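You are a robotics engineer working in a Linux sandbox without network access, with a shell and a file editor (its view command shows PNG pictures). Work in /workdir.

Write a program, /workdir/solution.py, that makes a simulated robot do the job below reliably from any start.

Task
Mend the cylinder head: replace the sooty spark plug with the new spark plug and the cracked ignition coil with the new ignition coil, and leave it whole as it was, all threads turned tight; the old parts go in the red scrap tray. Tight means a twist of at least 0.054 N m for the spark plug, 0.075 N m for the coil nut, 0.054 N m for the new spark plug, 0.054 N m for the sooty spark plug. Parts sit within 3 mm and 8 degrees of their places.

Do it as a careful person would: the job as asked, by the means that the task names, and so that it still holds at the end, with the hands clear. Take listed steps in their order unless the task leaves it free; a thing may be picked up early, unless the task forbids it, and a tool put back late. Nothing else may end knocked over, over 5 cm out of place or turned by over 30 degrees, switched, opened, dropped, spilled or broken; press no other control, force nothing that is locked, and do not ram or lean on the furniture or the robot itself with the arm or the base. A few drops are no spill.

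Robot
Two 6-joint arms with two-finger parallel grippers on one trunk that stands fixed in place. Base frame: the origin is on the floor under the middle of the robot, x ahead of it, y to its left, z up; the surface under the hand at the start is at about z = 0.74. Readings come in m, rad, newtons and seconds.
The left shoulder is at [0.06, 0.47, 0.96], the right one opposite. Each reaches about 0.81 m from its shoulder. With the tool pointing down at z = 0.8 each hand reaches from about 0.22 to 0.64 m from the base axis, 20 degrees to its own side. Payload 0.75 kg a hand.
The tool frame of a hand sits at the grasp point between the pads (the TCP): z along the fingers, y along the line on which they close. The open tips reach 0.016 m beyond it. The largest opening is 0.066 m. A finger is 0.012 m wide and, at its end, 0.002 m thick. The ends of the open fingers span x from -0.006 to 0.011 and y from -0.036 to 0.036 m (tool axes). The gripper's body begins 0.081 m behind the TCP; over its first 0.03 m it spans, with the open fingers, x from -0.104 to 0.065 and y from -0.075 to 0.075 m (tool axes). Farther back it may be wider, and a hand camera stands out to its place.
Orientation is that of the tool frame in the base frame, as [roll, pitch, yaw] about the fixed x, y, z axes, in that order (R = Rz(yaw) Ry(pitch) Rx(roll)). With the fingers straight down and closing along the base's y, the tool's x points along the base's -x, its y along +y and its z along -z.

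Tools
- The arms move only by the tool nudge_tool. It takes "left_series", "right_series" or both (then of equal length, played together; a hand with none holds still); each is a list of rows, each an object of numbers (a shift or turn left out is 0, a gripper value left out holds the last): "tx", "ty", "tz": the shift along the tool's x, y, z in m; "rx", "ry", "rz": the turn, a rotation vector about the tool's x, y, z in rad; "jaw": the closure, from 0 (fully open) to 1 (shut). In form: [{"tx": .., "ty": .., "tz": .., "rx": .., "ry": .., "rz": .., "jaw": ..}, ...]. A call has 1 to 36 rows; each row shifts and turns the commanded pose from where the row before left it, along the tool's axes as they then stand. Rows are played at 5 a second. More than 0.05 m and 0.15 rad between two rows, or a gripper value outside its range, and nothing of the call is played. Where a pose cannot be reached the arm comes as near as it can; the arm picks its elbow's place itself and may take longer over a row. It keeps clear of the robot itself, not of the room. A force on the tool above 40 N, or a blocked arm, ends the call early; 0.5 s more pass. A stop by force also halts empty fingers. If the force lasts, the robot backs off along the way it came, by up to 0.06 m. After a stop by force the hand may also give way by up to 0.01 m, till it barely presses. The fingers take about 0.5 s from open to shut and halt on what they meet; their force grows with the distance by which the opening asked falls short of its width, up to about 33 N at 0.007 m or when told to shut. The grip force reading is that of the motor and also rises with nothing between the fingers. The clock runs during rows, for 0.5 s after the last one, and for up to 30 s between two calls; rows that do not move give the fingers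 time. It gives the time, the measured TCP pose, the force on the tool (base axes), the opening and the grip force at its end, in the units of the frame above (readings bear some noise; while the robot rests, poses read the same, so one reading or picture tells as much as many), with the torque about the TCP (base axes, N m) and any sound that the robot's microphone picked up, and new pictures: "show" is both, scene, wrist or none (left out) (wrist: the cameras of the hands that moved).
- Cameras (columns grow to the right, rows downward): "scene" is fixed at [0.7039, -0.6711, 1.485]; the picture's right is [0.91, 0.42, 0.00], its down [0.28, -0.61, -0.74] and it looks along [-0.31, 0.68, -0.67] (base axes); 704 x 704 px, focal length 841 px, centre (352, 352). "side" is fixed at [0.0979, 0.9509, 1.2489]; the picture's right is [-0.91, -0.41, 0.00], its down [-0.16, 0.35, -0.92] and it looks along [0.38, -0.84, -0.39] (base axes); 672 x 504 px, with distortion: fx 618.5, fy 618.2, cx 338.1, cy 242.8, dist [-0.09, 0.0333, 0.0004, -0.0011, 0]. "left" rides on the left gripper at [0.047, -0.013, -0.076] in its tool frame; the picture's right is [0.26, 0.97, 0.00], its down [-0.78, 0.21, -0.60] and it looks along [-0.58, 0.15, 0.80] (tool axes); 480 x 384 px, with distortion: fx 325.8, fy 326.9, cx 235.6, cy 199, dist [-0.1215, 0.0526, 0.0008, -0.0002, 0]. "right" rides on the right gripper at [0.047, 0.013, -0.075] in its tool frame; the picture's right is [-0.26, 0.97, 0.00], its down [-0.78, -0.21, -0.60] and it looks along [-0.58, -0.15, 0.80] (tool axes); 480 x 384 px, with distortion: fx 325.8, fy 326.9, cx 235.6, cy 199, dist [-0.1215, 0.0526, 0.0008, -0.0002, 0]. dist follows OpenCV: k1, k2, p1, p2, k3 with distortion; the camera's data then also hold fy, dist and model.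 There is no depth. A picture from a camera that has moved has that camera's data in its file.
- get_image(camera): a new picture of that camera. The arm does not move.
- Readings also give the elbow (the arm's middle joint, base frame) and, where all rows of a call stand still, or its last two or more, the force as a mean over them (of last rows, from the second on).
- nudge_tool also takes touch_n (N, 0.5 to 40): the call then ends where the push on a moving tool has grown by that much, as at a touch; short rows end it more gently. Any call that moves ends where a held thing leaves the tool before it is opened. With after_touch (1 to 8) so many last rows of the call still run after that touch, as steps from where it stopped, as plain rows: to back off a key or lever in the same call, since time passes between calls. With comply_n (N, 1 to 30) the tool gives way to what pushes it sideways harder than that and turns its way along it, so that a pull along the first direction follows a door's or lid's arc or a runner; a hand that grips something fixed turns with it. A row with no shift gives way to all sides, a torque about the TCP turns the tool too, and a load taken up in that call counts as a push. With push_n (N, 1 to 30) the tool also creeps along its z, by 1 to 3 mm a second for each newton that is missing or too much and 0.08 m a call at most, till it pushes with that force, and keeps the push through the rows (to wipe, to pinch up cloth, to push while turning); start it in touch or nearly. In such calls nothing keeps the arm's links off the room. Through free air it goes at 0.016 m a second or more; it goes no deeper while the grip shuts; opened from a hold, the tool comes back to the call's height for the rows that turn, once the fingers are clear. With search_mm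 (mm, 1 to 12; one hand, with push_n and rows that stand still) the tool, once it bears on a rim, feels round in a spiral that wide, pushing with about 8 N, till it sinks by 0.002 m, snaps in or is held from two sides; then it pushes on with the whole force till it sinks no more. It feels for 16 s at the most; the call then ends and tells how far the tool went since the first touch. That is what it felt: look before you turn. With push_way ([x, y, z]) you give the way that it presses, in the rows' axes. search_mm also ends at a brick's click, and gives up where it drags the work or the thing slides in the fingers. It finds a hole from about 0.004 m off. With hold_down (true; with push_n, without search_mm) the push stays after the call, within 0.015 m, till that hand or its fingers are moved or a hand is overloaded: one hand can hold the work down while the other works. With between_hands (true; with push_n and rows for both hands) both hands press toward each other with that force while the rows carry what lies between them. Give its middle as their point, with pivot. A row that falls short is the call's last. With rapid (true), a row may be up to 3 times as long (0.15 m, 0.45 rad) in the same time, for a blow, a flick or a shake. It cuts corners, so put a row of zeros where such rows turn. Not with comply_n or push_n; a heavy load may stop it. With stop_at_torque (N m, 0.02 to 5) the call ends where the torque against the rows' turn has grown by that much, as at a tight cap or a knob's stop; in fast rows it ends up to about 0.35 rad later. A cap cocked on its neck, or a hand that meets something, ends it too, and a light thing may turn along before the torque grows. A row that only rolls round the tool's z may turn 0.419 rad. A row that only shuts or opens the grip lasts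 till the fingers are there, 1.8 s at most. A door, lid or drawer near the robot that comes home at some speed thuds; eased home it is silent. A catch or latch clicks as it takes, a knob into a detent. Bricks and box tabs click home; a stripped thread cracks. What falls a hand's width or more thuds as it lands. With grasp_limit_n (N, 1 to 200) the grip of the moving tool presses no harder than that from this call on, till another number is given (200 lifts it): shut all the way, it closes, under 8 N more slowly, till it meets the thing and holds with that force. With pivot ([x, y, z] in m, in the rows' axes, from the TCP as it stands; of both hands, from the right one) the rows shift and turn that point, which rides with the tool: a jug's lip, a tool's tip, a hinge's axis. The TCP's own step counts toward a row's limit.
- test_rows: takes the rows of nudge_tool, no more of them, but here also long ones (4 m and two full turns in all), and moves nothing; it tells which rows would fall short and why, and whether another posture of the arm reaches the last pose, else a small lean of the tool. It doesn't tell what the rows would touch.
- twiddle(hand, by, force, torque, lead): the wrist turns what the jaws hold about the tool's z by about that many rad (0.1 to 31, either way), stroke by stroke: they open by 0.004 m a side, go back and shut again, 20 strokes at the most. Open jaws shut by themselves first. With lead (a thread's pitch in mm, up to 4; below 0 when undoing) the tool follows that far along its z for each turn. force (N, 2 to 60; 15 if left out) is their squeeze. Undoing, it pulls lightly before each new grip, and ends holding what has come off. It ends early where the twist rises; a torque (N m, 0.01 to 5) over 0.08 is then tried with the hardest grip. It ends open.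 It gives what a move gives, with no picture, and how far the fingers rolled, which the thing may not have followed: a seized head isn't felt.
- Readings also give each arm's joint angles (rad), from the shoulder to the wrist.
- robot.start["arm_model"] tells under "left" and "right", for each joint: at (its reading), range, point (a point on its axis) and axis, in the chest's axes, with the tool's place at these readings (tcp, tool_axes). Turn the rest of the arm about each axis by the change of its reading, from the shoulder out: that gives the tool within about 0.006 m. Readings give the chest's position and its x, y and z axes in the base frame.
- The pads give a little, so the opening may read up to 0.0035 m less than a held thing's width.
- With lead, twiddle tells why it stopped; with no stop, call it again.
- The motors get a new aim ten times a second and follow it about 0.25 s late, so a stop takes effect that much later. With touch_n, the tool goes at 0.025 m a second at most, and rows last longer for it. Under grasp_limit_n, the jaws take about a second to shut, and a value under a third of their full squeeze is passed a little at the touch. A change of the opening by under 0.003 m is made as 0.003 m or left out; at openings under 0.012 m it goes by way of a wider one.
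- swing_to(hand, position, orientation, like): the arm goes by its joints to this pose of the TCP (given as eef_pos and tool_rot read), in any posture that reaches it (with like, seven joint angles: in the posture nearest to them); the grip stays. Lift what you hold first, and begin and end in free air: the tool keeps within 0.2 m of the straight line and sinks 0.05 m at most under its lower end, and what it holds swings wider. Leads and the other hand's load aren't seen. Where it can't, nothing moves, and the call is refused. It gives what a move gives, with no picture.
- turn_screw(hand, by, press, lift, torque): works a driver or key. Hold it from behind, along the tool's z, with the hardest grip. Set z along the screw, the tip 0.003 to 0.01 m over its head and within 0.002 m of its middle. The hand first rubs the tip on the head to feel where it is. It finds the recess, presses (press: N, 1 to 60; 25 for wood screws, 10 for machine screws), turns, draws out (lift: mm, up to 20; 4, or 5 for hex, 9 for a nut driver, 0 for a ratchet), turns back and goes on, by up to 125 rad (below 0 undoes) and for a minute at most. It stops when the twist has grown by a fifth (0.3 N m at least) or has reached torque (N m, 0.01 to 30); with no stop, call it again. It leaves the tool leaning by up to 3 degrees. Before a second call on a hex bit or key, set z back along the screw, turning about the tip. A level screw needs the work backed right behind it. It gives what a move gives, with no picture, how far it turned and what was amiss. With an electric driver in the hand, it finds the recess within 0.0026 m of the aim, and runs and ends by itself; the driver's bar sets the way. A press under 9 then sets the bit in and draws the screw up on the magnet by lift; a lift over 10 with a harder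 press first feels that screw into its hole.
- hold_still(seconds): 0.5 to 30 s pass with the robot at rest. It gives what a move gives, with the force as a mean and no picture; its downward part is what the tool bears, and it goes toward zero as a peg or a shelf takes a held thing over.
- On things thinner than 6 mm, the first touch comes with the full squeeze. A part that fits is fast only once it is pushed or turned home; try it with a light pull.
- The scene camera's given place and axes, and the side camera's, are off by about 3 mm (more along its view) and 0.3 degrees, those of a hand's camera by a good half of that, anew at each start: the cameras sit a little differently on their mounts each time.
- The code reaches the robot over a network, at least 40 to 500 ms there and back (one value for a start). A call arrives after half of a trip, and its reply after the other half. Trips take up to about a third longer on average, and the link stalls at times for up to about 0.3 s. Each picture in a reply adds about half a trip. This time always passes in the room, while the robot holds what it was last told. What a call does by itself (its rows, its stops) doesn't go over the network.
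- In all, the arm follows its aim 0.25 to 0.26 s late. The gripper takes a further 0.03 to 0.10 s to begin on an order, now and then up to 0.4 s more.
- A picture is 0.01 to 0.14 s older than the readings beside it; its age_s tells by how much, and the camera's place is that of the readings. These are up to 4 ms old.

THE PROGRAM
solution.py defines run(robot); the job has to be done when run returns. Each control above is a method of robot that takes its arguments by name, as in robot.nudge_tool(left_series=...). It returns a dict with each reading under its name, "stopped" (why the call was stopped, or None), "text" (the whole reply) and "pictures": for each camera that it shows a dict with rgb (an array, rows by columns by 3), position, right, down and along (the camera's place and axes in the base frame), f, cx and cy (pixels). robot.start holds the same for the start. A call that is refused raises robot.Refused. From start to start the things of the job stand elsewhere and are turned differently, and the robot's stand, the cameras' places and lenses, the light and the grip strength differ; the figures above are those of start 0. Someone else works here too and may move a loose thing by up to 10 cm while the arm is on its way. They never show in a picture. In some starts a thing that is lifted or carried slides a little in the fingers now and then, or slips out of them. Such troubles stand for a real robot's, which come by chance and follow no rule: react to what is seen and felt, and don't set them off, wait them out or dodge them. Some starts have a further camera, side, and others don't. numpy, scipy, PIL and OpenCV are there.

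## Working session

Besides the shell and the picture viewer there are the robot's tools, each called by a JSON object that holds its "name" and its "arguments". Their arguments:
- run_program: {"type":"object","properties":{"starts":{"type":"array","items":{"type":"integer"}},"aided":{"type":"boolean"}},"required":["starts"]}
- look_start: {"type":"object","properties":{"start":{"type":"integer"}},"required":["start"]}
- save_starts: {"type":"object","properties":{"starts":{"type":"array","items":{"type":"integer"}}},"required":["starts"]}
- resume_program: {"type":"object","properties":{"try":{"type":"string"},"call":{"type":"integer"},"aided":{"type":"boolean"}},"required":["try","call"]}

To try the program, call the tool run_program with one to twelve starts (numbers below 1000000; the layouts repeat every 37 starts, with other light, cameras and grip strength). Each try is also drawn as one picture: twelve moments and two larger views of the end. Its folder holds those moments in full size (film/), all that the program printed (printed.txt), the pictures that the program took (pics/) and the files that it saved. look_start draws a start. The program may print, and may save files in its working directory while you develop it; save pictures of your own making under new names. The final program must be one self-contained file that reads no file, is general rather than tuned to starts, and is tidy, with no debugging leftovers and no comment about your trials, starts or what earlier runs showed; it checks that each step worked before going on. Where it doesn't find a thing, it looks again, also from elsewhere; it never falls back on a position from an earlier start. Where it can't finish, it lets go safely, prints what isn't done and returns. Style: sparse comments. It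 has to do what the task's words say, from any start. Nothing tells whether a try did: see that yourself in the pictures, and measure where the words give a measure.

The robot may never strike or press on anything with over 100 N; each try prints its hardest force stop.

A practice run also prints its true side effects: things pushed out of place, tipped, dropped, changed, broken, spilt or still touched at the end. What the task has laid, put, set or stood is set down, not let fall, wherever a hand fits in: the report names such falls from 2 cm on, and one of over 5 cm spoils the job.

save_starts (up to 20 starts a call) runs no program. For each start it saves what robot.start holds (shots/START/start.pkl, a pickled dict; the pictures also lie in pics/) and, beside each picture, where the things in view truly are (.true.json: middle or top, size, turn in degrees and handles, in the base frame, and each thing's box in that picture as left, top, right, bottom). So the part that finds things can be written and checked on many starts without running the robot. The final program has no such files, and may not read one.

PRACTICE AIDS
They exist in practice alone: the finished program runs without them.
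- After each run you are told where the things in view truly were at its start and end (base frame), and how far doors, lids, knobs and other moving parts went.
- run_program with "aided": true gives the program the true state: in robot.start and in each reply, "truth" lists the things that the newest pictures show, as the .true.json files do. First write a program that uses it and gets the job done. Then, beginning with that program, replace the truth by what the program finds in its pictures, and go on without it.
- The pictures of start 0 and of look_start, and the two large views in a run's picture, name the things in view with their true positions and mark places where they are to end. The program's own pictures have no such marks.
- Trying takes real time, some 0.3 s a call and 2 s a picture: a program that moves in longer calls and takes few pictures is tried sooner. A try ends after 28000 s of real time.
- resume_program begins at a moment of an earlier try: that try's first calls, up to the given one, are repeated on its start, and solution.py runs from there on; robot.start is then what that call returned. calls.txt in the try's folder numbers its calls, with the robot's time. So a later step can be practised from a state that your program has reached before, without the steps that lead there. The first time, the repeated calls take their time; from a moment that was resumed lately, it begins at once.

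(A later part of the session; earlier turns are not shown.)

```bash
cd /workdir; cat src/g_job.py
```

```text
class Job(Handling):
    """The steps of the repair."""

    def lifts(self):
        """Pull lightly at what the fingers grip; False where it holds fast."""
        arm = self.right
        start = arm.pose
        for height in (0.005, 0.009):
            if not arm.move(raised(start, height), pace=0.003, feel=True) or arm.force[2] < -8.5:
                arm.ease()
                return False
        return True

    def wind_back(self, part, height, way):
        """Open the fingers and set them for the next stroke; way is 1 for tightening and -1 for undoing."""
        arm, thread = self.right, part.thread
        part.pose = self.on_seat(part, height, way * thread.sweep / 2)
        middle = arm.solve(self.on_seat(part, height) @ part.grip, Arm.USUAL)[5]
        arm.spin([arm.opening(thread.gap)] + arm.roll(middle - way * thread.sweep / 2 - arm.q[5]), show="wrist")
        self.see_head()
        arm.trim(part.pose @ part.grip, across=0.8, along=1.4)

    def strokes(self, part, way, count):
        """Turn a part by so many strokes. The fingers end shut."""
        arm, thread = self.right, part.thread
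        stroke = [arm.opening(0)] + arm.roll(way * thread.sweep)
        arm.spin((stroke + [arm.opening(thread.gap)] + arm.roll(-way * thread.sweep)) * (count - 1) + stroke)

    def misgrip(self, part):
        """By how much the fingers should rise, where the opening shows them on a flange or over the part."""
        if self.right.gap < part.width - 0.003:
            return -0.002
        return 0.001 * (self.right.gap > part.width + 0.0014)

    def withdraw(self, height, **options):
        """Rise, and bring the wrist back from the end of its range."""
        arm = self.right
        arm.go(raised(arm.pose, height), pace=0.015)
        arm.spin(arm.roll(-arm.q[5] * (abs(arm.q[5]) > 1.5)) or [{}], **options)

    def unscrew(self, part):
        arm, thread = self.right, part.thread
        rise, height, misses = PITCH * thread.sweep / (2 * np.pi), min(part.pose[2, 3] - part.seat[2, 3], thread.travel), 0
        grip = self.on_seat(part, height) @ part.grip
        self.reach_for(arm, lambda: grip, thread.gap + 0.002, self.see_head, hover=0.018 if part.kind is NUT else 0.028)
        for _ in range(round(2 * thread.travel / rise / thread.batch) + 12):
            self.wind_back(part, height, -1)
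            count = int(np.clip((thread.travel - height) / rise - 0.5, 0, thread.batch))
            self.strokes(part, -1, max(count, 1))
            height = np.clip(height + max(count, 1) * rise + self.misgrip(part), -0.002, thread.travel + 0.001)
            misses = (misses + 1) * (not arm.grips(part.width))
            if misses > 4:
                break
            if count == 0 and not misses:
                in_hand = inv(arm.pose) @ self.on_seat(part, thread.travel, thread.sweep / 2)
                if self.lifts() and arm.grips(part.width):
                    part.pose = arm.pose @ in_hand
                    arm.hold(part)
                    arm.go(raised(arm.pose, 0.015), pace=0.008)
                    return self.withdraw(0.03)
                arm.jaw(thread.gap)
        raise Trouble("the %s did not come off its thread" % part.name)

    def carry_over(self, goal, hover, ahead):
        """Bring the held part over its place, steered by the camera."""
        arm = self.right
        arm.travel(raised(goal(), hover + 0.012), show="wrist")
        for _ in range(3):
            self.see_head()
            arm.see_held([(self.head(), np.eye(4))])
            if length(arm.miss(raised(goal(), hover))[:3]) < 0.005:
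                break
            arm.go(raised(goal(), hover), pace=0.008, show="wrist")
        arm.trim(raised(goal(), hover), across=0.6, along=2.5, ahead=ahead)

    def start_thread(self, part):
        """Set the held part on its thread and turn till it holds against a pull. Returns its height above the seat."""
        arm, thread = self.right, part.thread
        yaw, turn = (thread.sweep / 2, thread.sweep) if part.kind is NUT else (0, thread.sweep / 2)
        for shift in np.array([0, 0, 2.5, -2.5]) * MM:
            def goal():
                return self.on_seat(part, thread.travel, yaw) @ inv(part.pose) @ frame(shift * X)

            self.carry_over(goal, 0.008, part.pose[2, 3])
            if arm.lower(goal(), early=0.002, late=0.014) is not None:
                arm.press(7)
                arm.spin(arm.roll(turn, 0.3))
                gap, in_hand = arm.gap, part.pose
                arm.give_up("head")
                if not self.lifts() or arm.gap < gap - 0.002:
                    return thread.travel - PITCH * turn / (2 * np.pi)
                part.pose = arm.pose @ in_hand
                arm.hold(part)
                arm.spin(arm.roll(-turn))
        raise Trouble("the %s did not take on its thread" % part.name)

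    def feel_seat(self, part):
        """One stroke in short turns; True where the last readings of the torque show the part tight."""
        arm, thread = self.right, part.thread
        rows, turned, torques = [arm.opening(0)], 0.0, np.zeros(thread.readings)
        while True:
            turn = thread.fine if torques[-1] > 0.055 else min(thread.coarse, thread.sweep - turned)
            if turn < 1e-6 or turned > thread.sweep + 5 * thread.fine or arm.q[5] + turn > arm.limits[5, 1] - 0.03:
                return False
            arm.spin(rows + arm.roll(turn, 0.2) + [{}])
            rows, turned, torques = [], turned + turn, np.r_[torques[1:], arm.torque() * arm.grips(part.width)]
            if torques.min() > 0.04 and torques.mean() >= thread.tight:
                return True

    def tighten(self, part, height):
        arm, thread = self.right, part.thread
        rise, offset, misses = PITCH * thread.sweep / (2 * np.pi), 0.0, 0
        for _ in range(round(2 * thread.travel / rise / thread.batch) + 8):
            self.wind_back(part, max(height, 0) + offset, 1)
            count = int(np.clip(height / rise - 0.2, 0, thread.batch))
            if count:
                self.strokes(part, 1, count)
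            elif self.feel_seat(part):
                return arm.jaw(thread.gap)
            height -= max(count, 1) * rise
            offset = np.clip(offset + self.misgrip(part), -0.006, 0.004)
            misses = (misses + 1) * (not arm.grips(part.width))
            if misses > 4:
                break
        raise Trouble("the %s did not come tight" % part.name)

    def pull_coil(self, coil):
        arm = self.right
        self.reach_for(arm, lambda: coil.pose @ coil.grip, 0.046, self.see_head, hover=0.03)
        if not arm.take(coil, coil.width):
            raise Trouble("the fingers missed the " + coil.name)
        start = arm.pose
        arm.move(raised(start, 0.025), pace=0.004)
        arm.go(raised(start, 0.05), pace=0.008)
        if arm.force[2] < -8:
            arm.release("head")
            raise Trouble("the %s holds fast" % coil.name)

    def push_coil(self, coil):
        """Set the held coil on the plug and push till it snaps home."""
        arm = self.right

        def goal():
            return COIL_SEAT @ inv(coil.pose)

        for _ in range(3):
            self.carry_over(goal, 0.038, 0.06)
            if not arm.move(raised(goal(), 0.016), pace=0.005, show="wrist") or arm.force[2] > 6:
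                continue
            self.see_head()
            arm.trim(raised(goal(), 0.015), along=2, ahead=0.02)
            above = arm.lower(raised(goal(), 0.001), early=0.01)
            heard = "snap" in arm.reply["text"]
            for force in (12, 17, 22, 26) if above is not None and above < 0.005 else ():
                if heard or not arm.press(force):
                    break
                heard = "snap" in arm.reply["text"]
            if heard or "snap" in arm.reply["text"]:
                return arm.release("head")
        raise Trouble("the %s did not snap home" % coil.name)

    def take_out(self, part):
        (self.unscrew if part.thread else self.pull_coil)(part)

    def remove(self, part):
        """Take a part off the head: the nut goes on the bench, the old parts go in the tray."""
        if part.place != "head":
            return
        self.stand_by(self.left)
        self.take_out(part)
        if part.scrap:
            self.hand_over()
            self.put_down(self.left)
            self.stand_by(self.left)
        else:
            self.put_down(self.right)
            if not self.refit(self.right, part) or tilt(part.pose) > DEG:
                raise Trouble("the nut does not stand where it was put")

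    def install(self, part):
        self.stand_by(self.left)
        if part.place == "head":
            self.take_out(part)
        else:
            self.pick(self.right, part, from_above(part))
        if part.thread:
            self.tighten(part, self.start_thread(part))
        else:
            self.push_coil(part)
        part.pose = part.seat
        self.withdraw(0.04, show="wrist")
        self.see_head()
        if (self.height_of(part, part.seat, 0.01) or 0) > 0.0025:
            raise Trouble("the %s sits too high" % part.name)

    def insist(self, step, part):
        """Do a step, and after each mishap recover and do it again."""
        for attempt in range(7):
            try:
                if attempt:
                    self.recover(part)
                return step(part)
            except Trouble as trouble:
                print("Mishap:", trouble)
        raise Trouble("the %s could not be dealt with" % part.name)

    def leave(self):
        """Put down what is held and take the hands away."""
        for arm in (self.left, self.right):
            try:
                if arm.held:
                    self.put_down(arm)
            except Trouble as trouble:
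                print("Mishap:", trouble)
            try:
                if arm.held:
                    arm.lower(arm.pose, late=0.25)
                    arm.release("lost")
                arm.back_off()
                if self.base is not None:
                    self.stand_by(arm)
            except Trouble as trouble:
                print("Mishap:", trouble)


def run(robot):
    job = Job(robot)
    steps = [(job.remove, part) for part in (job.nut, job.old_coil, job.old_plug)]
    steps += [(job.install, part) for part in (job.new_plug, job.new_coil, job.nut)]
    try:
        for look in (job.find_head, job.survey_head, job.find_block, job.ready_left, job.find_tray):
            look()
        while steps:
            job.insist(*steps[0])
            steps.pop(0)
        print("Done: the new spark plug and coil are fitted, the threads are tight, and the old parts lie in the tray.")
    except Trouble as trouble:
        print("Stopped: %s. Not done: %s." % (trouble, ", ".join("%s the %s" % (step.__name__, part.name) for step, part in steps)))
    job.leave()
```

```bash
cd /workdir; cat src/d_survey.py src/e_search.py
```

```text
# How a threaded part is worked: its way along the thread, the turn of a stroke, the strokes of a call, the opening for the way
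# back, the turns between readings of the torque before and after it rises, and the torque over so many readings that is tight.
Thread = collections.namedtuple("Thread", "travel sweep batch gap coarse fine tight readings")
PITCH = 1.25 * MM

# What parts of one kind share: the seat, the grip from above and its width, the thread, the directions that point down when one
# lies flat or leans on something, other holds (place, turns about the axis or None for any, width), and the tilt from which it stands up.
Kind = collections.namedtuple("Kind", "seat grip width thread rests slants holds steady")
NUT = Kind(NUT_SEAT, (0, 0, 20.5), 13, Thread(7 * MM, 62 * DEG, 4, 19 * MM, 15.5 * DEG, 4 * DEG, 0.125, 3),
           [-Z, Z, (0, 0.97, 0.22)], [], [((0, 0, 4), None, 15)], 45 * DEG)
PLUG = Kind(PLUG_SEAT, (0, 0, 67), 10.4, Thread(6.25 * MM, 300 * DEG, 1, 15.5 * MM, 50 * DEG, 12 * DEG, 0.07, 5),
            [-Z, (1, 0, 0.05)], [(1, 0, z) for z in (0.5, -0.45, 1.2, -1.2, -7)],
            [((0, 0, 57), None, 10), ((0, 0, 24), None, 14.5), ((0, 0, 42), None, 10.6), ((0, 0, 7), None, 11.2)], 6 * DEG)
COIL = Kind(COIL_SEAT, (-3, 0, -6), 30, None,
            [Z, -Z, (-0.92, 0, -0.38)] + [(x, side * y, z) for side in (1, -1) for x, y, z in ((0, 1, -0.05), (-0.44, 0.87, -0.23), (0.42, 0.82, -0.38))],
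            [], [((0, 0, -11), (0, 180), 30), ((-6.7, 0, -12.5), (90, 270), 49), ((0, 0, -50), None, 21)], 6 * DEG)


class Part:
    """A loose part. Its pose is in the work frame, or in the tool's while it is held. Its tint is a range of hue, saturation and brightness."""

    def __init__(self, name, kind, solids, tint, home=None, scrap=False):
        self.name, self.kind, self.solids, self.shape = name, kind, solids, Shape(solids)
        self.tint, self.home, self.scrap, self.size = tint, home, scrap, length(np.ptp(self.shape.points, axis=0))
        self.seat, self.thread, self.width = kind.seat, kind.thread, kind.width * MM
        self.grip = downward(np.array(kind.grip) * MM, np.pi)
        self.pose, self.place = kind.seat, "head" if home is None else "block"
        self.hole, self.foot = home, self.shape.points[:, 2].min() * Z

    @property
    def middle(self):
        return apply(self.pose, self.shape.middle)


class Survey:
    """Where things are, and the looks that tell it."""

    def __init__(self, robot):
        self.right, self.left = Arm(robot, "right"), Arm(robot, "left")
        self.right.other, self.left.other = self.left, self.right
        self.nut = Part("coil nut", NUT, nut_solids(), [(33, 65), (0.25, 1), (0.3, 9)])
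        self.old_coil = Part("cracked ignition coil", COIL, coil_solids(False), [(8, 35), (0.2, 1), (0, 9)], scrap=True)
        self.old_plug = Part("sooty spark plug", PLUG, plug_solids(False), [(10, 55), (0.15, 1), (0, 9)], scrap=True)
        self.new_coil = Part("new ignition coil", COIL, coil_solids(), [(-180, 180), (0, 1), (0, 0.55)], COIL_IN_BLOCK)
        self.new_plug = Part("new spark plug", PLUG, plug_solids(), [(-180, 180), (0, 0.3), (0, 9)], PLUG_IN_BLOCK)
        self.parts = [self.nut, self.old_coil, self.old_plug, self.new_plug, self.new_coil]
        self.base = self.block = self.tray = None

    def head(self):
        return Shape(head_solids() + [solid for part in self.parts if part.place == "head" for solid in placed(part.solids, part.pose)])

    def spares(self):
        return Shape(block_solids() + [solid for part in self.parts if part.place == "block" for solid in placed(part.solids, part.home)])

    def scene(self, but=None):
        """The known things with their poses."""
        fixed = [(self.head(), np.eye(4)), (self.spares(), self.block), (Shape(tray_solids()), self.tray), (Shape(stand_solids()), self.base),
                 (Shape(backdrop_solids()), frame(max(self.tray[0, 3] + 0.035, 0) * X))]
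        return fixed + [(part.shape, part.pose) for part in self.parts if part.place in ("bench", "tray") and part is not but]

    def from_base(self, *point):
        return apply(self.base, point)

    def to_base(self, points):
        return apply(inv(self.base), points)

    def in_block(self, part):
        pose = self.block @ part.home
        return headed(pose, np.pi) if part.kind is PLUG else pose

    def on_seat(self, part, height=0.0, yaw=0.0):
        """The pose of a part above its seat; a threaded one is turned from the middle of the hand's strokes."""
        if part.kind is PLUG:
            yaw += self.right.solve(downward((0, 0, 0.125)), Arm.USUAL)[5] - np.pi
        return raised(part.seat, height) @ frame(turn=yaw * Z)

    def stand_by(self, arm):
        side = 1 if arm is self.left else -1
        goal = downward(self.from_base(0.33, side * 0.44, 1.06), -side * 0.3)
        if length(arm.miss(goal)[:3]) > 0.03:
            arm.travel(goal, pace=0.04)

    def see_head(self, arm=None, **options):
        arm = arm or self.right
        return arm.learn(lambda e: inv(arm.pose_at(arm.q, e) @ arm.mount_at(e)), arm.view(), self.head(), **options)

    def catch_head(self, arm):
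        """Fit the head where the camera may be far from where it is thought to be; True where it was found."""
        view, head, trials = arm.view(), self.head(), [(None, 0)]
        for roll in np.arange(-12, 13, 4) * DEG:
            pose = view.pose @ frame(turn=roll * Z) @ inv(view.pose)
            outline = Outline(view, head, pose)
            if len(outline.point) > 100:
                trials.append(outline.best_shift(pose, 60))
        return self.see_head(arm, start=max(trials, key=lambda trial: trial[1])[0], reach=12, least=0.55).quality >= 0.55

    def tie(self, arm, poses, wanted):
        """Tie an arm to the work frame by so many views of the head."""
        for pose in poses:
            arm.go(pose, pace=0.04, show="wrist")
            wanted -= self.see_head(arm, search=16, least=0.62).quality >= 0.62 or self.catch_head(arm)
            if not wanted:
                return
        raise Trouble("the %s camera did not find the head" % arm.side)

    def find_head(self):
        arm = self.right
        self.left.go(downward((0.3, 0.46, 1.08), -0.3), pace=0.04, swing=True)
        arm.go(downward((0.36, -0.42, 1.05)), pace=0.04, swing=True)
        arm.calibrate()
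        for x, y in ((0.34, -0.14), (0.38, -0.22), (0.3, -0.05), (0.42, -0.3)):
            arm.go(downward((x, y, 1.05)), pace=0.04, show="wrist")
            view = arm.view()
            hue, saturation, _ = view.hues()
            best = None
            for patch in blobs((hue > 9) & (hue < 27) & (saturation > 0.45), 150)[:4]:
                spot = view.on_plane(patch.mean(0), 0.895)
                for yaw in np.array([0, -15, 15, -30, 30]) * DEG:
                    guess = [view], self.head(), frame(spot - 0.155 * Z, yaw * Z), spread((20, 20, 10), (4, 4, 8))
                    fit = Fit(*guess, start=Fit(*guess, search=40, reach=8).pose, reach=8)
                    if fit.count > 300 and (best is None or fit.quality > best.quality):
                        best = fit
                    if best and best.quality > 0.6:
                        break
            if best and best.quality > 0.55:
                arm.base = inv(frame(apply(best.pose, 0.15 * Z) - 0.15 * Z, rotvec(best.pose) * Z))
                self.see_head(start=arm.camera @ inv(view.pose) @ best.pose, reach=3)
                return
        raise Trouble("the cylinder head was not found")

    def survey_head(self):
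        arm = self.right
        views = [((-0.05, 0.02, 0.24), -40), ((-0.03, -0.03, 0.21), 85), ((-0.04, -0.01, 0.2), 30), ((-0.06, 0, 0.26), 0), ((-0.05, -0.02, 0.24), 55)]
        self.tie(arm, [downward(at, yaw * DEG) for at, yaw in views], 3)
        turn = frame(turn=(heading(arm.base) + arm.errors[11] + arm.errors[0]) * Z)
        self.base = frame(arm.pose[:3, 3] - apply(turn, arm.reading[:3, 3])) @ turn

    def ready_left(self):
        self.left.calibrate()
        self.left.base = self.base
        views = [(0.33, 0.2, -60), (0.3, 0.12, -20), (0.36, 0.12, -95), (0.3, 0.15, -50), (0.34, 0.06, -30)]
        self.tie(self.left, [downward(self.from_base(x, y, 1.02), yaw * DEG) for x, y, yaw in views], 2)

    def see_block(self):
        """Look for the block in the present view; True where it was found."""
        view = self.right.view()
        if self.block is not None:
            fit = Fit([view], self.spares(), self.block, spread((4, 4, 3), (0.6, 0.6, 3)), reach=10)
            if fit.quality > 0.55 and fit.count > 100:
                self.block = fit.pose
                return True
        hue, saturation, value = view.hues()
        wood = (hue > 22) & (hue < 45) & (saturation > 0.3)
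        pose, share = self.right.footprint(wood, value < 0.4, BLOCK_HALF + 0.002, 0.02)
        if share < 0.3:
            return False
        fits = [Fit([view], self.spares(), pose @ frame(turn=yaw * Z), spread((10, 10, 4), (0.7, 0.7, 6)), search=12, reach=10) for yaw in (0, np.pi)]
        fit = max(fits, key=lambda fit: fit.quality)
        if fit.quality > 0.5 and fit.count > 100:
            self.block = fit.pose
        return self.block is fit.pose

    def find_block(self):
        for x, y, yaw in ((0.27, -0.3, 0), (0.3, -0.42, 0), (0.3, -0.2, 0), (0.4, -0.35, 0), (0.25, -0.1, 80), (0.42, -0.48, 0)):
            self.right.travel(downward(self.from_base(x, y, 1.04), yaw * DEG), pace=0.04, show="wrist")
            if self.see_block():
                return
        raise Trouble("the spares block was not found")

    def see_tray(self):
        hue, saturation, value = self.left.view().hues()
        return self.left.footprint((np.abs(hue + 2) < 14) & (saturation > 0.25), value < 0.4, TRAY_HALF, TRAY_RIM, self.tray)

    def find_tray(self):
        """Look from afar for a hint of the tray, then from above it."""
        arm, hint = self.left, self.tray
        lookouts = [(0.3, 0.33, -50), (0.27, 0.3, 0), (0.36, 0.4, -80), (0.28, 0.18, 0), (0.42, 0.3, -90)]
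        offsets = [((-0.04, 0.05, 0.22), -50), ((-0.06, 0, 0.26), 0), ((0, 0.07, 0.26), -90), ((0.03, 0.05, 0.26), -120)]
        for attempt in range(9):
            poses = [] if hint is None else [downward(hint[:3, 3] + shift, yaw * DEG) for shift, yaw in offsets]
            poses = [pose for pose in poses if arm.reaches(pose) and self.to_base(pose[:3, 3])[0] > 0.23]
            x, y, yaw = lookouts[attempt % len(lookouts)]
            arm.travel(poses[attempt // 2 % len(poses)] if poses else downward(self.from_base(x, y, 1.04), yaw * DEG), pace=0.04, show="wrist")
            pose, share = self.see_tray()
            expected = poses and length(pose[:3, 3] - hint[:3, 3]) < 0.03
            if share > (0.9 if not expected else 0.3 if arm.held else 0.5):
                self.tray = pose
                return
            hint = pose if share > 0.2 else None
        raise Trouble("the scrap tray was not found")

    def height_of(self, part, station, highest):
        """How far above a station the part shows in the right camera, or None where it does not show."""
        place, part.place = part.place, "lost"
        view, part.place = self.right.view(self.scene()), place
        turns = (0, 20, 40) if part.kind is NUT else (0,)
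        fits = [Fit([view], part.shape, raised(station, height) @ frame(turn=turn * DEG * Z), spread((0.4, 0.4, 2), (1, 1, 6)))
                for height in np.arange(0, highest, 0.003) for turn in turns]
        best = max(fits, key=lambda fit: fit.quality)
        return best.pose[2, 3] - station[2, 3] if best.quality > 0.5 else None


def clearance(points, scene):
    """How far points are from the bench and its things."""
    return np.min([points[:, 2]] + [shape.distance(apply(inv(at), points)) for shape, at in scene], axis=0)


def is_clear(pose, points, scene, margin=0.0):
    """Whether points of the hand keep off everything, the more so the farther they are from the fingertips."""
    return (clearance(apply(pose, points), scene) > margin + 0.0008 + 0.05 * (FINGERTIP - points[:, 2]).clip(0, 0.15)).all()


def first_hit(eye, ray, scene):
    """How far a ray goes till it meets a thing or the bench."""
    return min([eye[2] / -ray[2]] + [shape.cast(apply(inv(at), eye), (ray @ at[:3, :3])[None])[0][0] for shape, at in scene])


def resting(down):
    """The turn that makes a direction point down."""
    down = unit(np.array(down, float))
    across = unit(np.cross(down, Y if abs(down[1]) < 0.5 else X))
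    return frame(turn=np.array([across, np.cross(across, down), -down]))


class Search(Survey):
    """Finding a part that is not where it should be."""

    def vantages(self, target, *distances):
        """Arms and poses from which a hand camera has a clear sight of a place."""
        scene = self.scene()
        arms = [(self.right, 1), (self.left, -1)][::1 if self.to_base(target)[1] < 0.1 else -1]
        for distance, (arm, side), yaw in itertools.product(distances, arms, (20, 85, -45, 135, -100)):
            hand, mount = downward((0, 0, 0), side * yaw * DEG), arm.mount_at(arm.errors)
            ray = (hand @ mount)[:3, :3] @ unit(np.array([0, -0.3, 1]))
            eye = target - distance * ray
            pose = frame(eye - apply(hand, mount[:3, 3])) @ hand
            if (self.to_base(pose[:3, 3])[0] > 0.22 and first_hit(eye, ray, scene) > distance - 0.02
                    and is_clear(pose, hand_points(Arm.OPEN), scene, 0.015) and arm.reaches(pose)):
                yield arm, pose

    def look_from(self, arm, pose, part):
        """Go to a pose and return the view, which knows of all things but this part."""
        self.stand_by(arm.other)
        arm.travel(pose, gap=Arm.OPEN, pace=0.04, show="wrist")
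        self.see_head(arm, least=0.6)
        if arm is self.right:
            self.see_block()
        return arm.view(self.scene(part))

    def patches(self, view, part):
        """Patches of a part's tint that stand out from a level face, each with that face's height."""
        grid = np.stack(np.meshgrid(*[np.arange(0, size, 2) for size in view.size]), -1)
        depth, thing, solid, _ = view.render(view.things, grid.reshape(-1, 2))
        rays = view.ray(grid)
        depth = np.minimum(depth.reshape(grid.shape[:2]), view.eye[2] / np.maximum(-rays[..., 2], 0.05))
        hits = view.eye + rays * depth[..., None]
        label = (100 * thing + solid).reshape(depth.shape).astype(np.float32)
        plain = cv2.morphologyEx(label, cv2.MORPH_GRADIENT, np.ones((5, 5), np.uint8)) == 0
        plain &= (np.abs(hits[..., 2:] - LEVELS).min(-1) < 0.001) & (outside(self.to_base(hits)[..., :2], (0.18, -0.7), (0.68, 0.7)) < 0)
        seen, ground = view.smooth[::2, ::2], cv2.medianBlur(view.rgb, 121)[::2, ::2].astype(float)
        for face in np.unique(label[plain & (label >= 0)]):
            ground[label == face] = np.median(seen[label == face], axis=0)
        mask = plain & (length(seen - ground) > 0.22 * (ground.mean(2) + 30))
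        for channel, (low, high) in zip(view.hues(), part.tint):
            mask &= ((channel >= low) & (channel <= high))[::2, ::2]
        mask = cv2.morphologyEx(mask.astype(np.uint8), cv2.MORPH_CLOSE, np.ones((3, 3), np.uint8))
        area, found = np.sort(np.ptp(part.shape.points, axis=0))[1:].prod(), []
        for patch in blobs(mask, 6):
            columns, rows = patch.astype(int).T
            if 0.06 < ((2 * depth[rows, columns] / view.focal[0]) ** 2).sum() / area < 2.5:
                found.append((2 * patch, np.median(hits[rows, columns, 2])))
        return found

    def trials(self, views, part, place, floor):
        """Unlike poses of a part near a place, on a floor or with two views also above it, that meet the pictures' edges best."""
        trials, best = [], []
        across, heights = np.linspace(-0.3, 0.3, 29) * part.size, np.arange(0, 0.033, 0.003) if len(views) > 1 else [0]
        offsets = np.stack(np.meshgrid(across, across, heights), -1).reshape(29, -1, 3)
        shifts = [((view.pixel(place + offsets) - view.pixel(place)) / 2 + 20).astype(np.float32) for view in views]
        for down in part.kind.rests + part.kind.slants:
            for yaw in np.arange(0, 60 if part.kind is not COIL and abs(down[2]) == 1 else 360, 12) * DEG:
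                turn = frame(turn=yaw * Z) @ resting(down) @ frame(-part.shape.middle)
                pose = frame((*place[:2], floor - lowest(turn, part.shape.points))) @ turn
                outlines = [Outline(view, part.shape, pose) for view in views]
                if min(len(outline.point) for outline in outlines) >= 12:
                    scores = sum(cv2.remap(outline.scores(pose, 40), shift, None, cv2.INTER_LINEAR) for outline, shift in zip(outlines, shifts))
                    trials.append((scores.max(), frame(offsets.reshape(-1, 3)[scores.argmax()]) @ pose))
        for _, pose in sorted(trials, key=lambda trial: -trial[0]):
            if len(best) < 10 and all(length(rotvec(inv(pose) @ other)) > 20 * DEG for other in best):
                best.append(pose)
        return best

    def fit_from(self, views, part, poses, shift, turn, **options):
        """Fits of a part from several poses, each free to shift and to turn about its middle by so many mm and degrees, the best first."""
        fits = []
        for pose in poses:
            fit = Fit(views, part.shape, pose, hinged(pose, frame(apply(pose, part.shape.middle)), spread(shift, turn)), bold=True, **options)
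            fit.quality *= fit.count and np.mean([likeness(view, part.shape, fit.pose) for view in views])
            fits.append(fit)
        return sorted(fits, key=lambda fit: -fit.quality)

    def sightings(self, view, part, near):
        """Places where a part may show in a view, each with the height of what it lies on, the likeliest first."""
        found = []
        patches = [(view.on_plane(patch.mean(0), floor + 0.15 * part.size), floor) for patch, floor in self.patches(view, part)]
        for place, floor in sorted(patches, key=lambda patch: length(patch[0] - near))[:6]:
            views = [view.coarse(place, part.size)]
            for fit in self.fit_from(views, part, self.trials(views, part, place, floor), (6, 6, 0.2), (3, 3, 8))[:1]:
                found.append((fit.quality, apply(fit.pose, part.shape.middle), floor))
        return [(place, floor) for quality, place, floor in sorted(found, key=lambda entry: -entry[0])[:3] if quality > 0.35]

    def stations(self, part):
        """Where a part may stand in a hole or on a peg."""
        return {"head": part.seat} if part.hole is None else {"head": part.seat, "block": self.block @ part.hole}

    def station_of(self, part, pose):
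        for place, station in self.stations(part).items():
            shift = apply(pose, part.foot) - apply(station, part.foot)
            if tilt(pose) < 16 * DEG and length(shift[:2]) < 0.007 and -0.005 < shift[2] < 0.02:
                return place
        return None

    def examine(self, part, place, floor):
        """Look closely from two sides. Returns fits of the part that stand at a station or rest on something, the best first."""
        options, scene = list(self.vantages(place, 0.19, 0.25, 0.31)), self.scene(part)
        if not options:
            return []
        eyes = np.array([apply(pose, arm.nominal_mount[:3, 3]) for arm, pose in options]) - place
        merit = length(unit(eyes) - unit(eyes[0])).clip(max=0.5) - length(eyes) - [0.2 * (arm is not options[0][0]) for arm, _ in options]
        views = [self.look_from(*options[k], part).coarse(place, part.size) for k in (0, merit.argmax())]
        fits = self.fit_from(views, part, self.trials(views, part, place, floor), 4, 10)
        return [fit for fit in fits if self.station_of(part, fit.pose) or abs(clearance(apply(fit.pose, part.shape.points), scene).min()) < 0.005]

    def settled(self, part, pose):
        """The pose in which a part lies flat on what is under it, where that is near this one."""
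        if part.kind is PLUG and tilt(pose) > 12 * DEG:
            pose = pose @ frame(turn=np.arctan2(-pose[2, 1], -pose[2, 0]) * Z)
        downs, middle = unit(np.array(part.kind.rests, float)) @ pose[:3, :3].T, apply(pose, part.shape.middle)
        down = downs[downs[:, 2].argmin()]
        flat = frame(middle, np.cross(down, -Z)) @ frame(-middle) @ pose
        rise = middle[2] - first_hit(middle, -Z, self.scene(part)) - lowest(flat, part.shape.points)
        return raised(flat, rise) if down[2] < -np.cos(14 * DEG) and abs(rise) < 0.0045 else pose

    def accept(self, part, pose, usual=np.pi):
        """Take a pose as that of a part. Of a nut's six like headings, that nearest to the usual one is kept."""
        part.place = self.station_of(part, pose)
        if part.place == "block":
            part.home = inv(self.block) @ pose
        elif part.place is None:
            pose = self.settled(part, pose)
            in_tray = outside(apply(inv(self.tray) @ pose, part.shape.middle)[:2], -TRAY_HALF, TRAY_HALF) < -0.012
            part.place = "tray" if in_tray and lowest(pose, part.shape.points) < 0.02 else "bench"
        if part.kind is NUT and tilt(pose) < DEG:
            pose = headed(pose, usual + (heading(pose) - usual + 30 * DEG) % (60 * DEG) - 30 * DEG)
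        part.pose = pose

    def refit(self, arm, part):
        """Look for a loose part close to where it was; True where it was found."""
        view = arm.view(self.scene(part)).coarse(part.middle, part.size)
        fits = [self.fit_from([view], part, [part.pose], (6, 6, 0.2), (0.1, 0.1, 8), search=search, reach=6)[0] for search in (0, 14)]
        fit = max(fits, key=lambda fit: fit.quality)
        if fit.quality > 0.4:
            self.accept(part, fit.pose, heading(part.pose))
        return fit.quality > 0.4

    def guesses(self, part):
        """Lists of places where a lost part may be, outwards from where it was last known."""
        last = part.middle - first_hit(part.middle, -Z, self.scene()) * Z
        stations = [(apply(pose, part.shape.middle), lowest(pose, part.shape.points)) for pose in self.stations(part).values()]
        grid = [self.from_base(x, y, 0) * [1, 1, 0] for x in (0.26, 0.39, 0.52) for y in np.arange(-0.55, 0.56, 0.22)]
        yield [station for station in stations if length((station[0] - last)[:2]) < 0.03]
        for target, count in [(last, 2)] + [(point, 1) for point in sorted(grid, key=lambda point: length(point - last))]:
            for arm, pose in itertools.islice(self.vantages(target, 0.36), count):
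                yield self.sightings(self.look_from(arm, pose, part), part, last)
            if target is last:
                yield stations

    def locate(self, part):
        """Search for a part. The longer the search, the less well the best fit has to be."""
        part.place, tried, fits, bar = "lost", [], [], 0.58
        for guesses in self.guesses(part):
            for place, floor in guesses:
                if sum(length(place - other) < 0.02 for other in tried) < 2 and not any(fit.quality > 0.62 for fit in fits):
                    fits += self.examine(part, place, floor)
                    tried.append(place)
            if any(fit.quality > bar for fit in fits):
                return self.accept(part, max(fits, key=lambda fit: fit.quality).pose)
            bar = max(bar - 0.04, 0.43)
        raise Trouble("the %s was not found" % part.name)
```

```bash
cd /workdir; cat src/b_models.py; cat dev/sub.py dev/mk.sh dev/tr.sh; ls dev runs | head -150
```

```text
def ring(x, y, z, radius, sides=20, phase=0):
    angle = phase * DEG + np.arange(sides) * 2 * np.pi / sides
    return np.c_[x + radius * np.cos(angle), y + radius * np.sin(angle), np.full(sides, z)]


def lathe(x, y, profile, sides=20, phase=0):
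    return np.vstack([ring(x, y, z, radius, sides, phase) for z, radius in profile])


def rod(x, y, z0, z1, radius, sides=20, phase=0):
    return lathe(x, y, [(z0, radius), (z1, radius)], sides, phase)


def box(x0, x1, y0, y1, z0, z1):
    return np.array(list(itertools.product((x0, x1), (y0, y1), (z0, z1))), float)


def slab(x0, x1, y0, y1, z0, z1, radius, fillet=0):
    """A box with round upright corners and a fillet round its top."""
    levels = [(z0, 0), (z1 - fillet, 0)]
    if fillet:
        levels += [(z1 - 0.5 * fillet, 0.134 * fillet), (z1 - 0.134 * fillet, 0.5 * fillet), (z1, 0.98 * fillet)]
    corners = [(x1 - radius, y1 - radius), (x0 + radius, y1 - radius), (x0 + radius, y0 + radius), (x1 - radius, y0 + radius)]
    return np.vstack([ring(x, y, z, radius - inset, 12, 90 * k)[:4] for z, inset in levels for k, (x, y) in enumerate(corners)])


def placed(solids, pose):
    return [(apply(pose, points * MM) / MM, colour, weight) for points, colour, weight in solids]


# The work frame has its origin on the bench under the faulty plug, x towards the valve cover and y along the head.
ALLOY, BRASS, BLACK, BROWN = (175, 175, 172), (190, 165, 80), (45, 45, 48), (160, 90, 55)
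EAR_ANGLE = np.arctan2(-22, -31)
EAR = np.array([38, 0, -23]) * MM
PLUG_SEAT = frame((0, 0, 58 * MM))
COIL_SEAT = frame((0, 0, 164 * MM), EAR_ANGLE * Z)
NUT_SEAT = COIL_SEAT @ frame(EAR)
STUD_TOP = 148 * MM
PLUG_IN_BLOCK = frame((0, 36.3 * MM, 5 * MM))
COIL_IN_BLOCK = frame((0, -28 * MM, 72 * MM), EAR_ANGLE * Z)
BLOCK_HALF, TRAY_HALF = np.array([30, 65]) * MM, np.array([75, 100]) * MM
TRAY_FLOOR, TRAY_RIM = 4 * MM, 30 * MM
LEVELS = np.array([0, 3.5, 28, 68.2, 72.7, 113.5]) * MM
FINGERTIP = 15.6 * MM
HAND_BOXES = [(-29, 29, -75, 75, -105, -81), (-106, -30, -26, 26, -140, -92), (25, 66, -24, 24, -98, -72), (-42, 42, -36, 36, -260, -100)]


def coil_solids(new=True):
    """Origin in the middle of the top, the ear along x."""
    colour = BLACK if new else BROWN
    return [(slab(-17.7, 17.7, -15.1, 15.1, -27.3, 0, 3, 3), colour, 1),
            (np.vstack([rod(38, 0, -27, -23, 10), box(16, 17, -10, 10, -27, -23)]), colour, 1),
            (rod(38, 0, -27.2, -22.8, 7.1), (170, 170, 175), 1),
            (slab(-31.2, -16, -9.6, 9.6, -18, -7.6, 1.5), (85, 88, 97), 1),
            (lathe(0, 0, [(-66.3, 11.2), (-27, 10)]), (35, 35, 38) if new else (75, 58, 46), 1)]


def nut_solids(sides=6):
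    """Origin in the middle of the flange's underside. More sides stand for a nut whose turn is not known."""
    return [(lathe(0, 0, [(0, 8.5), (1.4, 8.5), (2.8, 6.4)]), BRASS, 1),
            (rod(0, 0, 2, 10.4, 7.1 if sides == 6 else 6.7, sides), BRASS, 1 if sides == 6 else 0.3),
            (rod(0, 0, 5, 10.5, 4.7), (95, 80, 35), 1)]


def plug_solids(new=True):
    """Origin at the tip."""
    tip, steel, china = ((130,) * 3, (140,) * 3, (225, 225, 220)) if new else ((30, 28, 26), (115, 70, 35), (195, 175, 140))
    pieces = [(0, 3, 2, tip, 0), (2.5, 12, 5.6, tip, 0.4), (12, 22.5, 7.2, steel, 0.4), (22, 30.5, 7.6, steel, 0.2), (30, 32.3, 6.2, steel, 0.4),
              (63, 69, 2.9, china if new else steel, 0), (69, 70.8, 3, (60, 60, 60), 0), (70, 71.6, 2.15, steel, 2)]
    insulator = (lathe(0, 0, [(32, 5.3), (49, 5.3), (63.3, 4.75)], 16), china, 1)
    return [insulator] + [(rod(0, 0, z0, z1, radius, 16), colour, weight) for z0, z1, radius, colour, weight in pieces]


def head_solids():
    """The head with the two sound cylinders fitted and the faulty one bare."""
    solids = [(slab(-48.6, 95, -52.7, 216.7, 46, 68.2, 7.8), ALLOY, 0.5),
              (slab(-46, 92, -50, 214, 5, 60, 4), ALLOY, 0),
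              (box(-51.2, 96.8, -59.5, 223.5, 0, 9.2), ALLOY, 0.3),
              (slab(28.7, 91, -52.1, 216.1, 68, 72.7, 2.2), BLACK, 1),
              (slab(39, 85.4, -43.4, 207.4, 72, 113.5, 7.8, 7.8), BLACK, 0.7),
              (rod(63.6, 180.9, 113, 120.2, 20.1), (235, 150, 20), 0.3),
              (rod(0, 0, 66, 70, 6.2), (25, 25, 25), 0)]
    for y in (-23.2, 187.2):
        solids += [(box(x, x + 30, y - 17.9, y + 17.9, 0, 3.5), (55, 85, 140), 1) for x in (-80.1, 94)]
        solids += [(rod(-67.8, y, 3, 8.3, 5.3), (190, 190, 200), 0.2)]
    for y in (-41, 41, 123, 205):
        solids += [(rod(4.5, y, 68, 74.1, 7.6, 6, 28), (105, 107, 120), 0.4), (rod(33.8, y, 72, 77.6, 4.2, 6), (130, 115, 55), 0.7)]
    for y in (0, 82, 164):
        shift = frame((0, y * MM, 0))
        px, py, _ = apply(shift, NUT_SEAT[:3, 3]) / MM
        solids += [(lathe(px, py, [(68.2, 12), (74.3, 7.7)]), (160, 160, 157), 1),
                   (lathe(px, py, [(68, 7.7), (137, 8)]), ALLOY, 1),
                   (rod(px, py, 137, STUD_TOP / MM, 3, 12), (170, 172, 180), 0),
                   (slab(-13.8, 13.8, -19.2, 19.2, 0, 1, 10.4)[:, ::-1] + (-48.8, y, 33.2), (35, 35, 35), 0.7)]
        if y:
            solids += placed(coil_solids(), shift @ COIL_SEAT) + placed(nut_solids(20), shift @ NUT_SEAT)
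            solids += [(rod(0, y, 68, 100, 7.4), (150, 150, 155), 0)]
    return solids


def block_solids():
    return [(slab(-30.2, 30.2, -65.4, 65.4, 0, 28, 4.3, 0.8), (200, 155, 95), 1),
            (rod(0, 36.3, 20, 28.1, 9), (70, 45, 20), 0.5), (rod(0, -28, 20, 28.1, 12.6), (70, 45, 20), 0.3)]


def tray_solids():
    boxes = [(-72, 72, -97, 97, 0, 4), (-75, 75, -100, -95, 0, 30), (-75, 75, 95, 100, 0, 30), (-75, -70, -100, 100, 0, 30), (70, 75, -100, 100, 0, 30)]
    return [(box(*sides), (200, 75, 75), 1) for sides in boxes]


def stand_solids():
    """What the robot stands on, in the base frame."""
    return [(box(-300, 175, -800, 800, 775, 835), BLACK, 0)]


def backdrop_solids():
    """The space behind the head and the tray, where the leaflet leans."""
    foot = np.array([(130, 20, 0), (50, 240, 0), (50, 690, 0), (300, 690, 0), (300, 20, 0)])
    return [(np.vstack([foot, foot + (120, 0, 275)]), BENCH, 0)]


def finger_solids(gap):
    """Both fingers in the tool frame."""
    tip = np.array([(8.9, -0.1, 15.6), (-1.4, -0.1, 15.6), (8.4, 2.2, 15.6), (-1.4, 2.2, 15.6)])
    root = np.array([(24.6, 5.5, -40), (-21.4, 5.5, -40), (19.5, 26.4, -40), (-21.4, 26.4, -40)])
    parts = [(np.vstack([tip, root]), 1), (np.vstack([root, 1.25 * root - 0.25 * tip]), 0),
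             (rod(16.6, -53.2, 7.3, 25.1, 12.4)[:, [0, 2, 1]], 0.3), (box(-25, 22, 7.3, 25.1, -85, -54), 0)]
    return [((points + (0, gap / MM / 2, 0)) * (1, side, 1), (25, 25, 25), weight) for side in (-1, 1) for points, weight in parts]


def hand_solids(gap):
    """The fingers, their rail, two camera mounts and the wrist, in the tool frame."""
    return finger_solids(gap) + [(box(*sides), BLACK, 0) for sides in HAND_BOXES]


@functools.lru_cache(maxsize=32)
def hand_points(gap):
    """Points all over the hand."""
    blades = [solid[0] for solid in finger_solids(gap)[::4]]
    points = [blade[:4] + share * (blade[4:] - blade[:4]) for blade in blades for share in np.linspace(0, 1.3, 19)]
    for sides, counts in zip(HAND_BOXES, ((5, 12, 2), (7, 5, 2), (4, 4, 2), (3, 3, 6))):
        points += itertools.product(*[np.linspace(*ends, count) for ends, count in zip(np.reshape(sides, (3, 2)), counts)])
    return np.vstack(points) * MM
def sub(f,a,b):
    f='/workdir/src/'+f;s=open(f).read();assert s.count(a)==1,(f,a,s.count(a));open(f,'w').write(s.replace(a,b))
def cut(f,a,b,new):
    """replace from the start of a up to the start of b (None: the end)"""
    f='/workdir/src/'+f;s=open(f).read();assert s.count(a)==1,(f,a,s.count(a));i=s.index(a);j=len(s) if b is None else s.index(b,i+1);open(f,'w').write(s[:i]+new+s[j:])
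#!/bin/sh
cd /workdir; cat src/*.py ${1:+dev/harness.py} $1 > solution.py; python3 -m py_compile solution.py
#!/bin/sh
# tr.sh RUN FROM TO : condensed trace between two call numbers
awk -v a=$2 -v b=$3 '/^#/{n=substr($1,2)+0} n>=a&&n<=b' /workdir/runs/$1/trace.txt | grep -v "^    at\|^  File\|^Traceback\|^    [a-z_.]*(\|^    raise\|^    return\|^    if \|^ *[~^]" | sed 's/ band .*//; s/  */ /g; s/ T-\?[0-9.]*//; s/\(fit[0-9]* n[0-9]* q[0-9.]*\) d .*/\1/; s/the commanded pose.*the//; s/ [0-9]*r g/ g/' | awk '/^#/{printf "\n%s",$0;next}{printf " |%s",$0}' | cut -c1-${4:-230}; echo
dev:
__pycache__
ab.py
c2.pkl
c3.pkl
c3.py
c4.py
cal.py
cal2.py
cap.py
cap_020_401d.pkl
cap_020_502d.pkl
ck.py
dr.sh
drop.py
dry.py
dry_rec.py
e1.py
e2.py
e3.py
e4.py
e5.py
errm.py
ex.py
fitb.py
fitf.py
fith.py
fitn.py
fitp.py
fric.py
fric2.py
fric3.py
fric4.py
geo.py
harness.py
he.pkl
hitems.pkl
hp.pkl
id.py
land.pkl
lay.py
lib.py
m.png
m.py
m2.png
mk.sh
model.py
mont.py
old.py
ortho.py
p1.py
p2.py
par.json
pl.py
pl2.py
pl3.py
pl4.py
rec.sh
rp.py
s.py
s2.py
sfm.pkl
sfm.py
sol017.py
src012
src014
src015
src017
src020
st.py
sub.py
t1.py
t10.py
t11.py
t12.py
t2.py
t3.py
t4.py
t5.py
t6.py
t7.py
t8.py
t9.py
tq.py
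tr.sh
util.py
v1.py
v2.py
v3.py
v4.py
v5.py
x.py
x012.py
xd.py
xp.py
xr.py
zoom.py

runs:
003_start0
004_start24
005_start25
006_start1
006_start10
006_start11
006_start22
006_start5
006_start7
007_start25
008_start25
009_start25
010_start25
011_start10
011_start23
011_start25
011_start8
012_start1
012_start10
012_start23
012_start8
013_start23
013_start8
014_start10
014_start18
014_start2
014_start23
014_start26
014_start35
015_start100
015_start101
015_start102
015_start103
015_start104
015_start105
015_start106
015_start107
015_start108
015_start109
015_start110
015_start111
017_start200
017_start201
017_start202
017_start203
017_start204
017_start205
017_start206
017_start207
017_start208
017_start209
```

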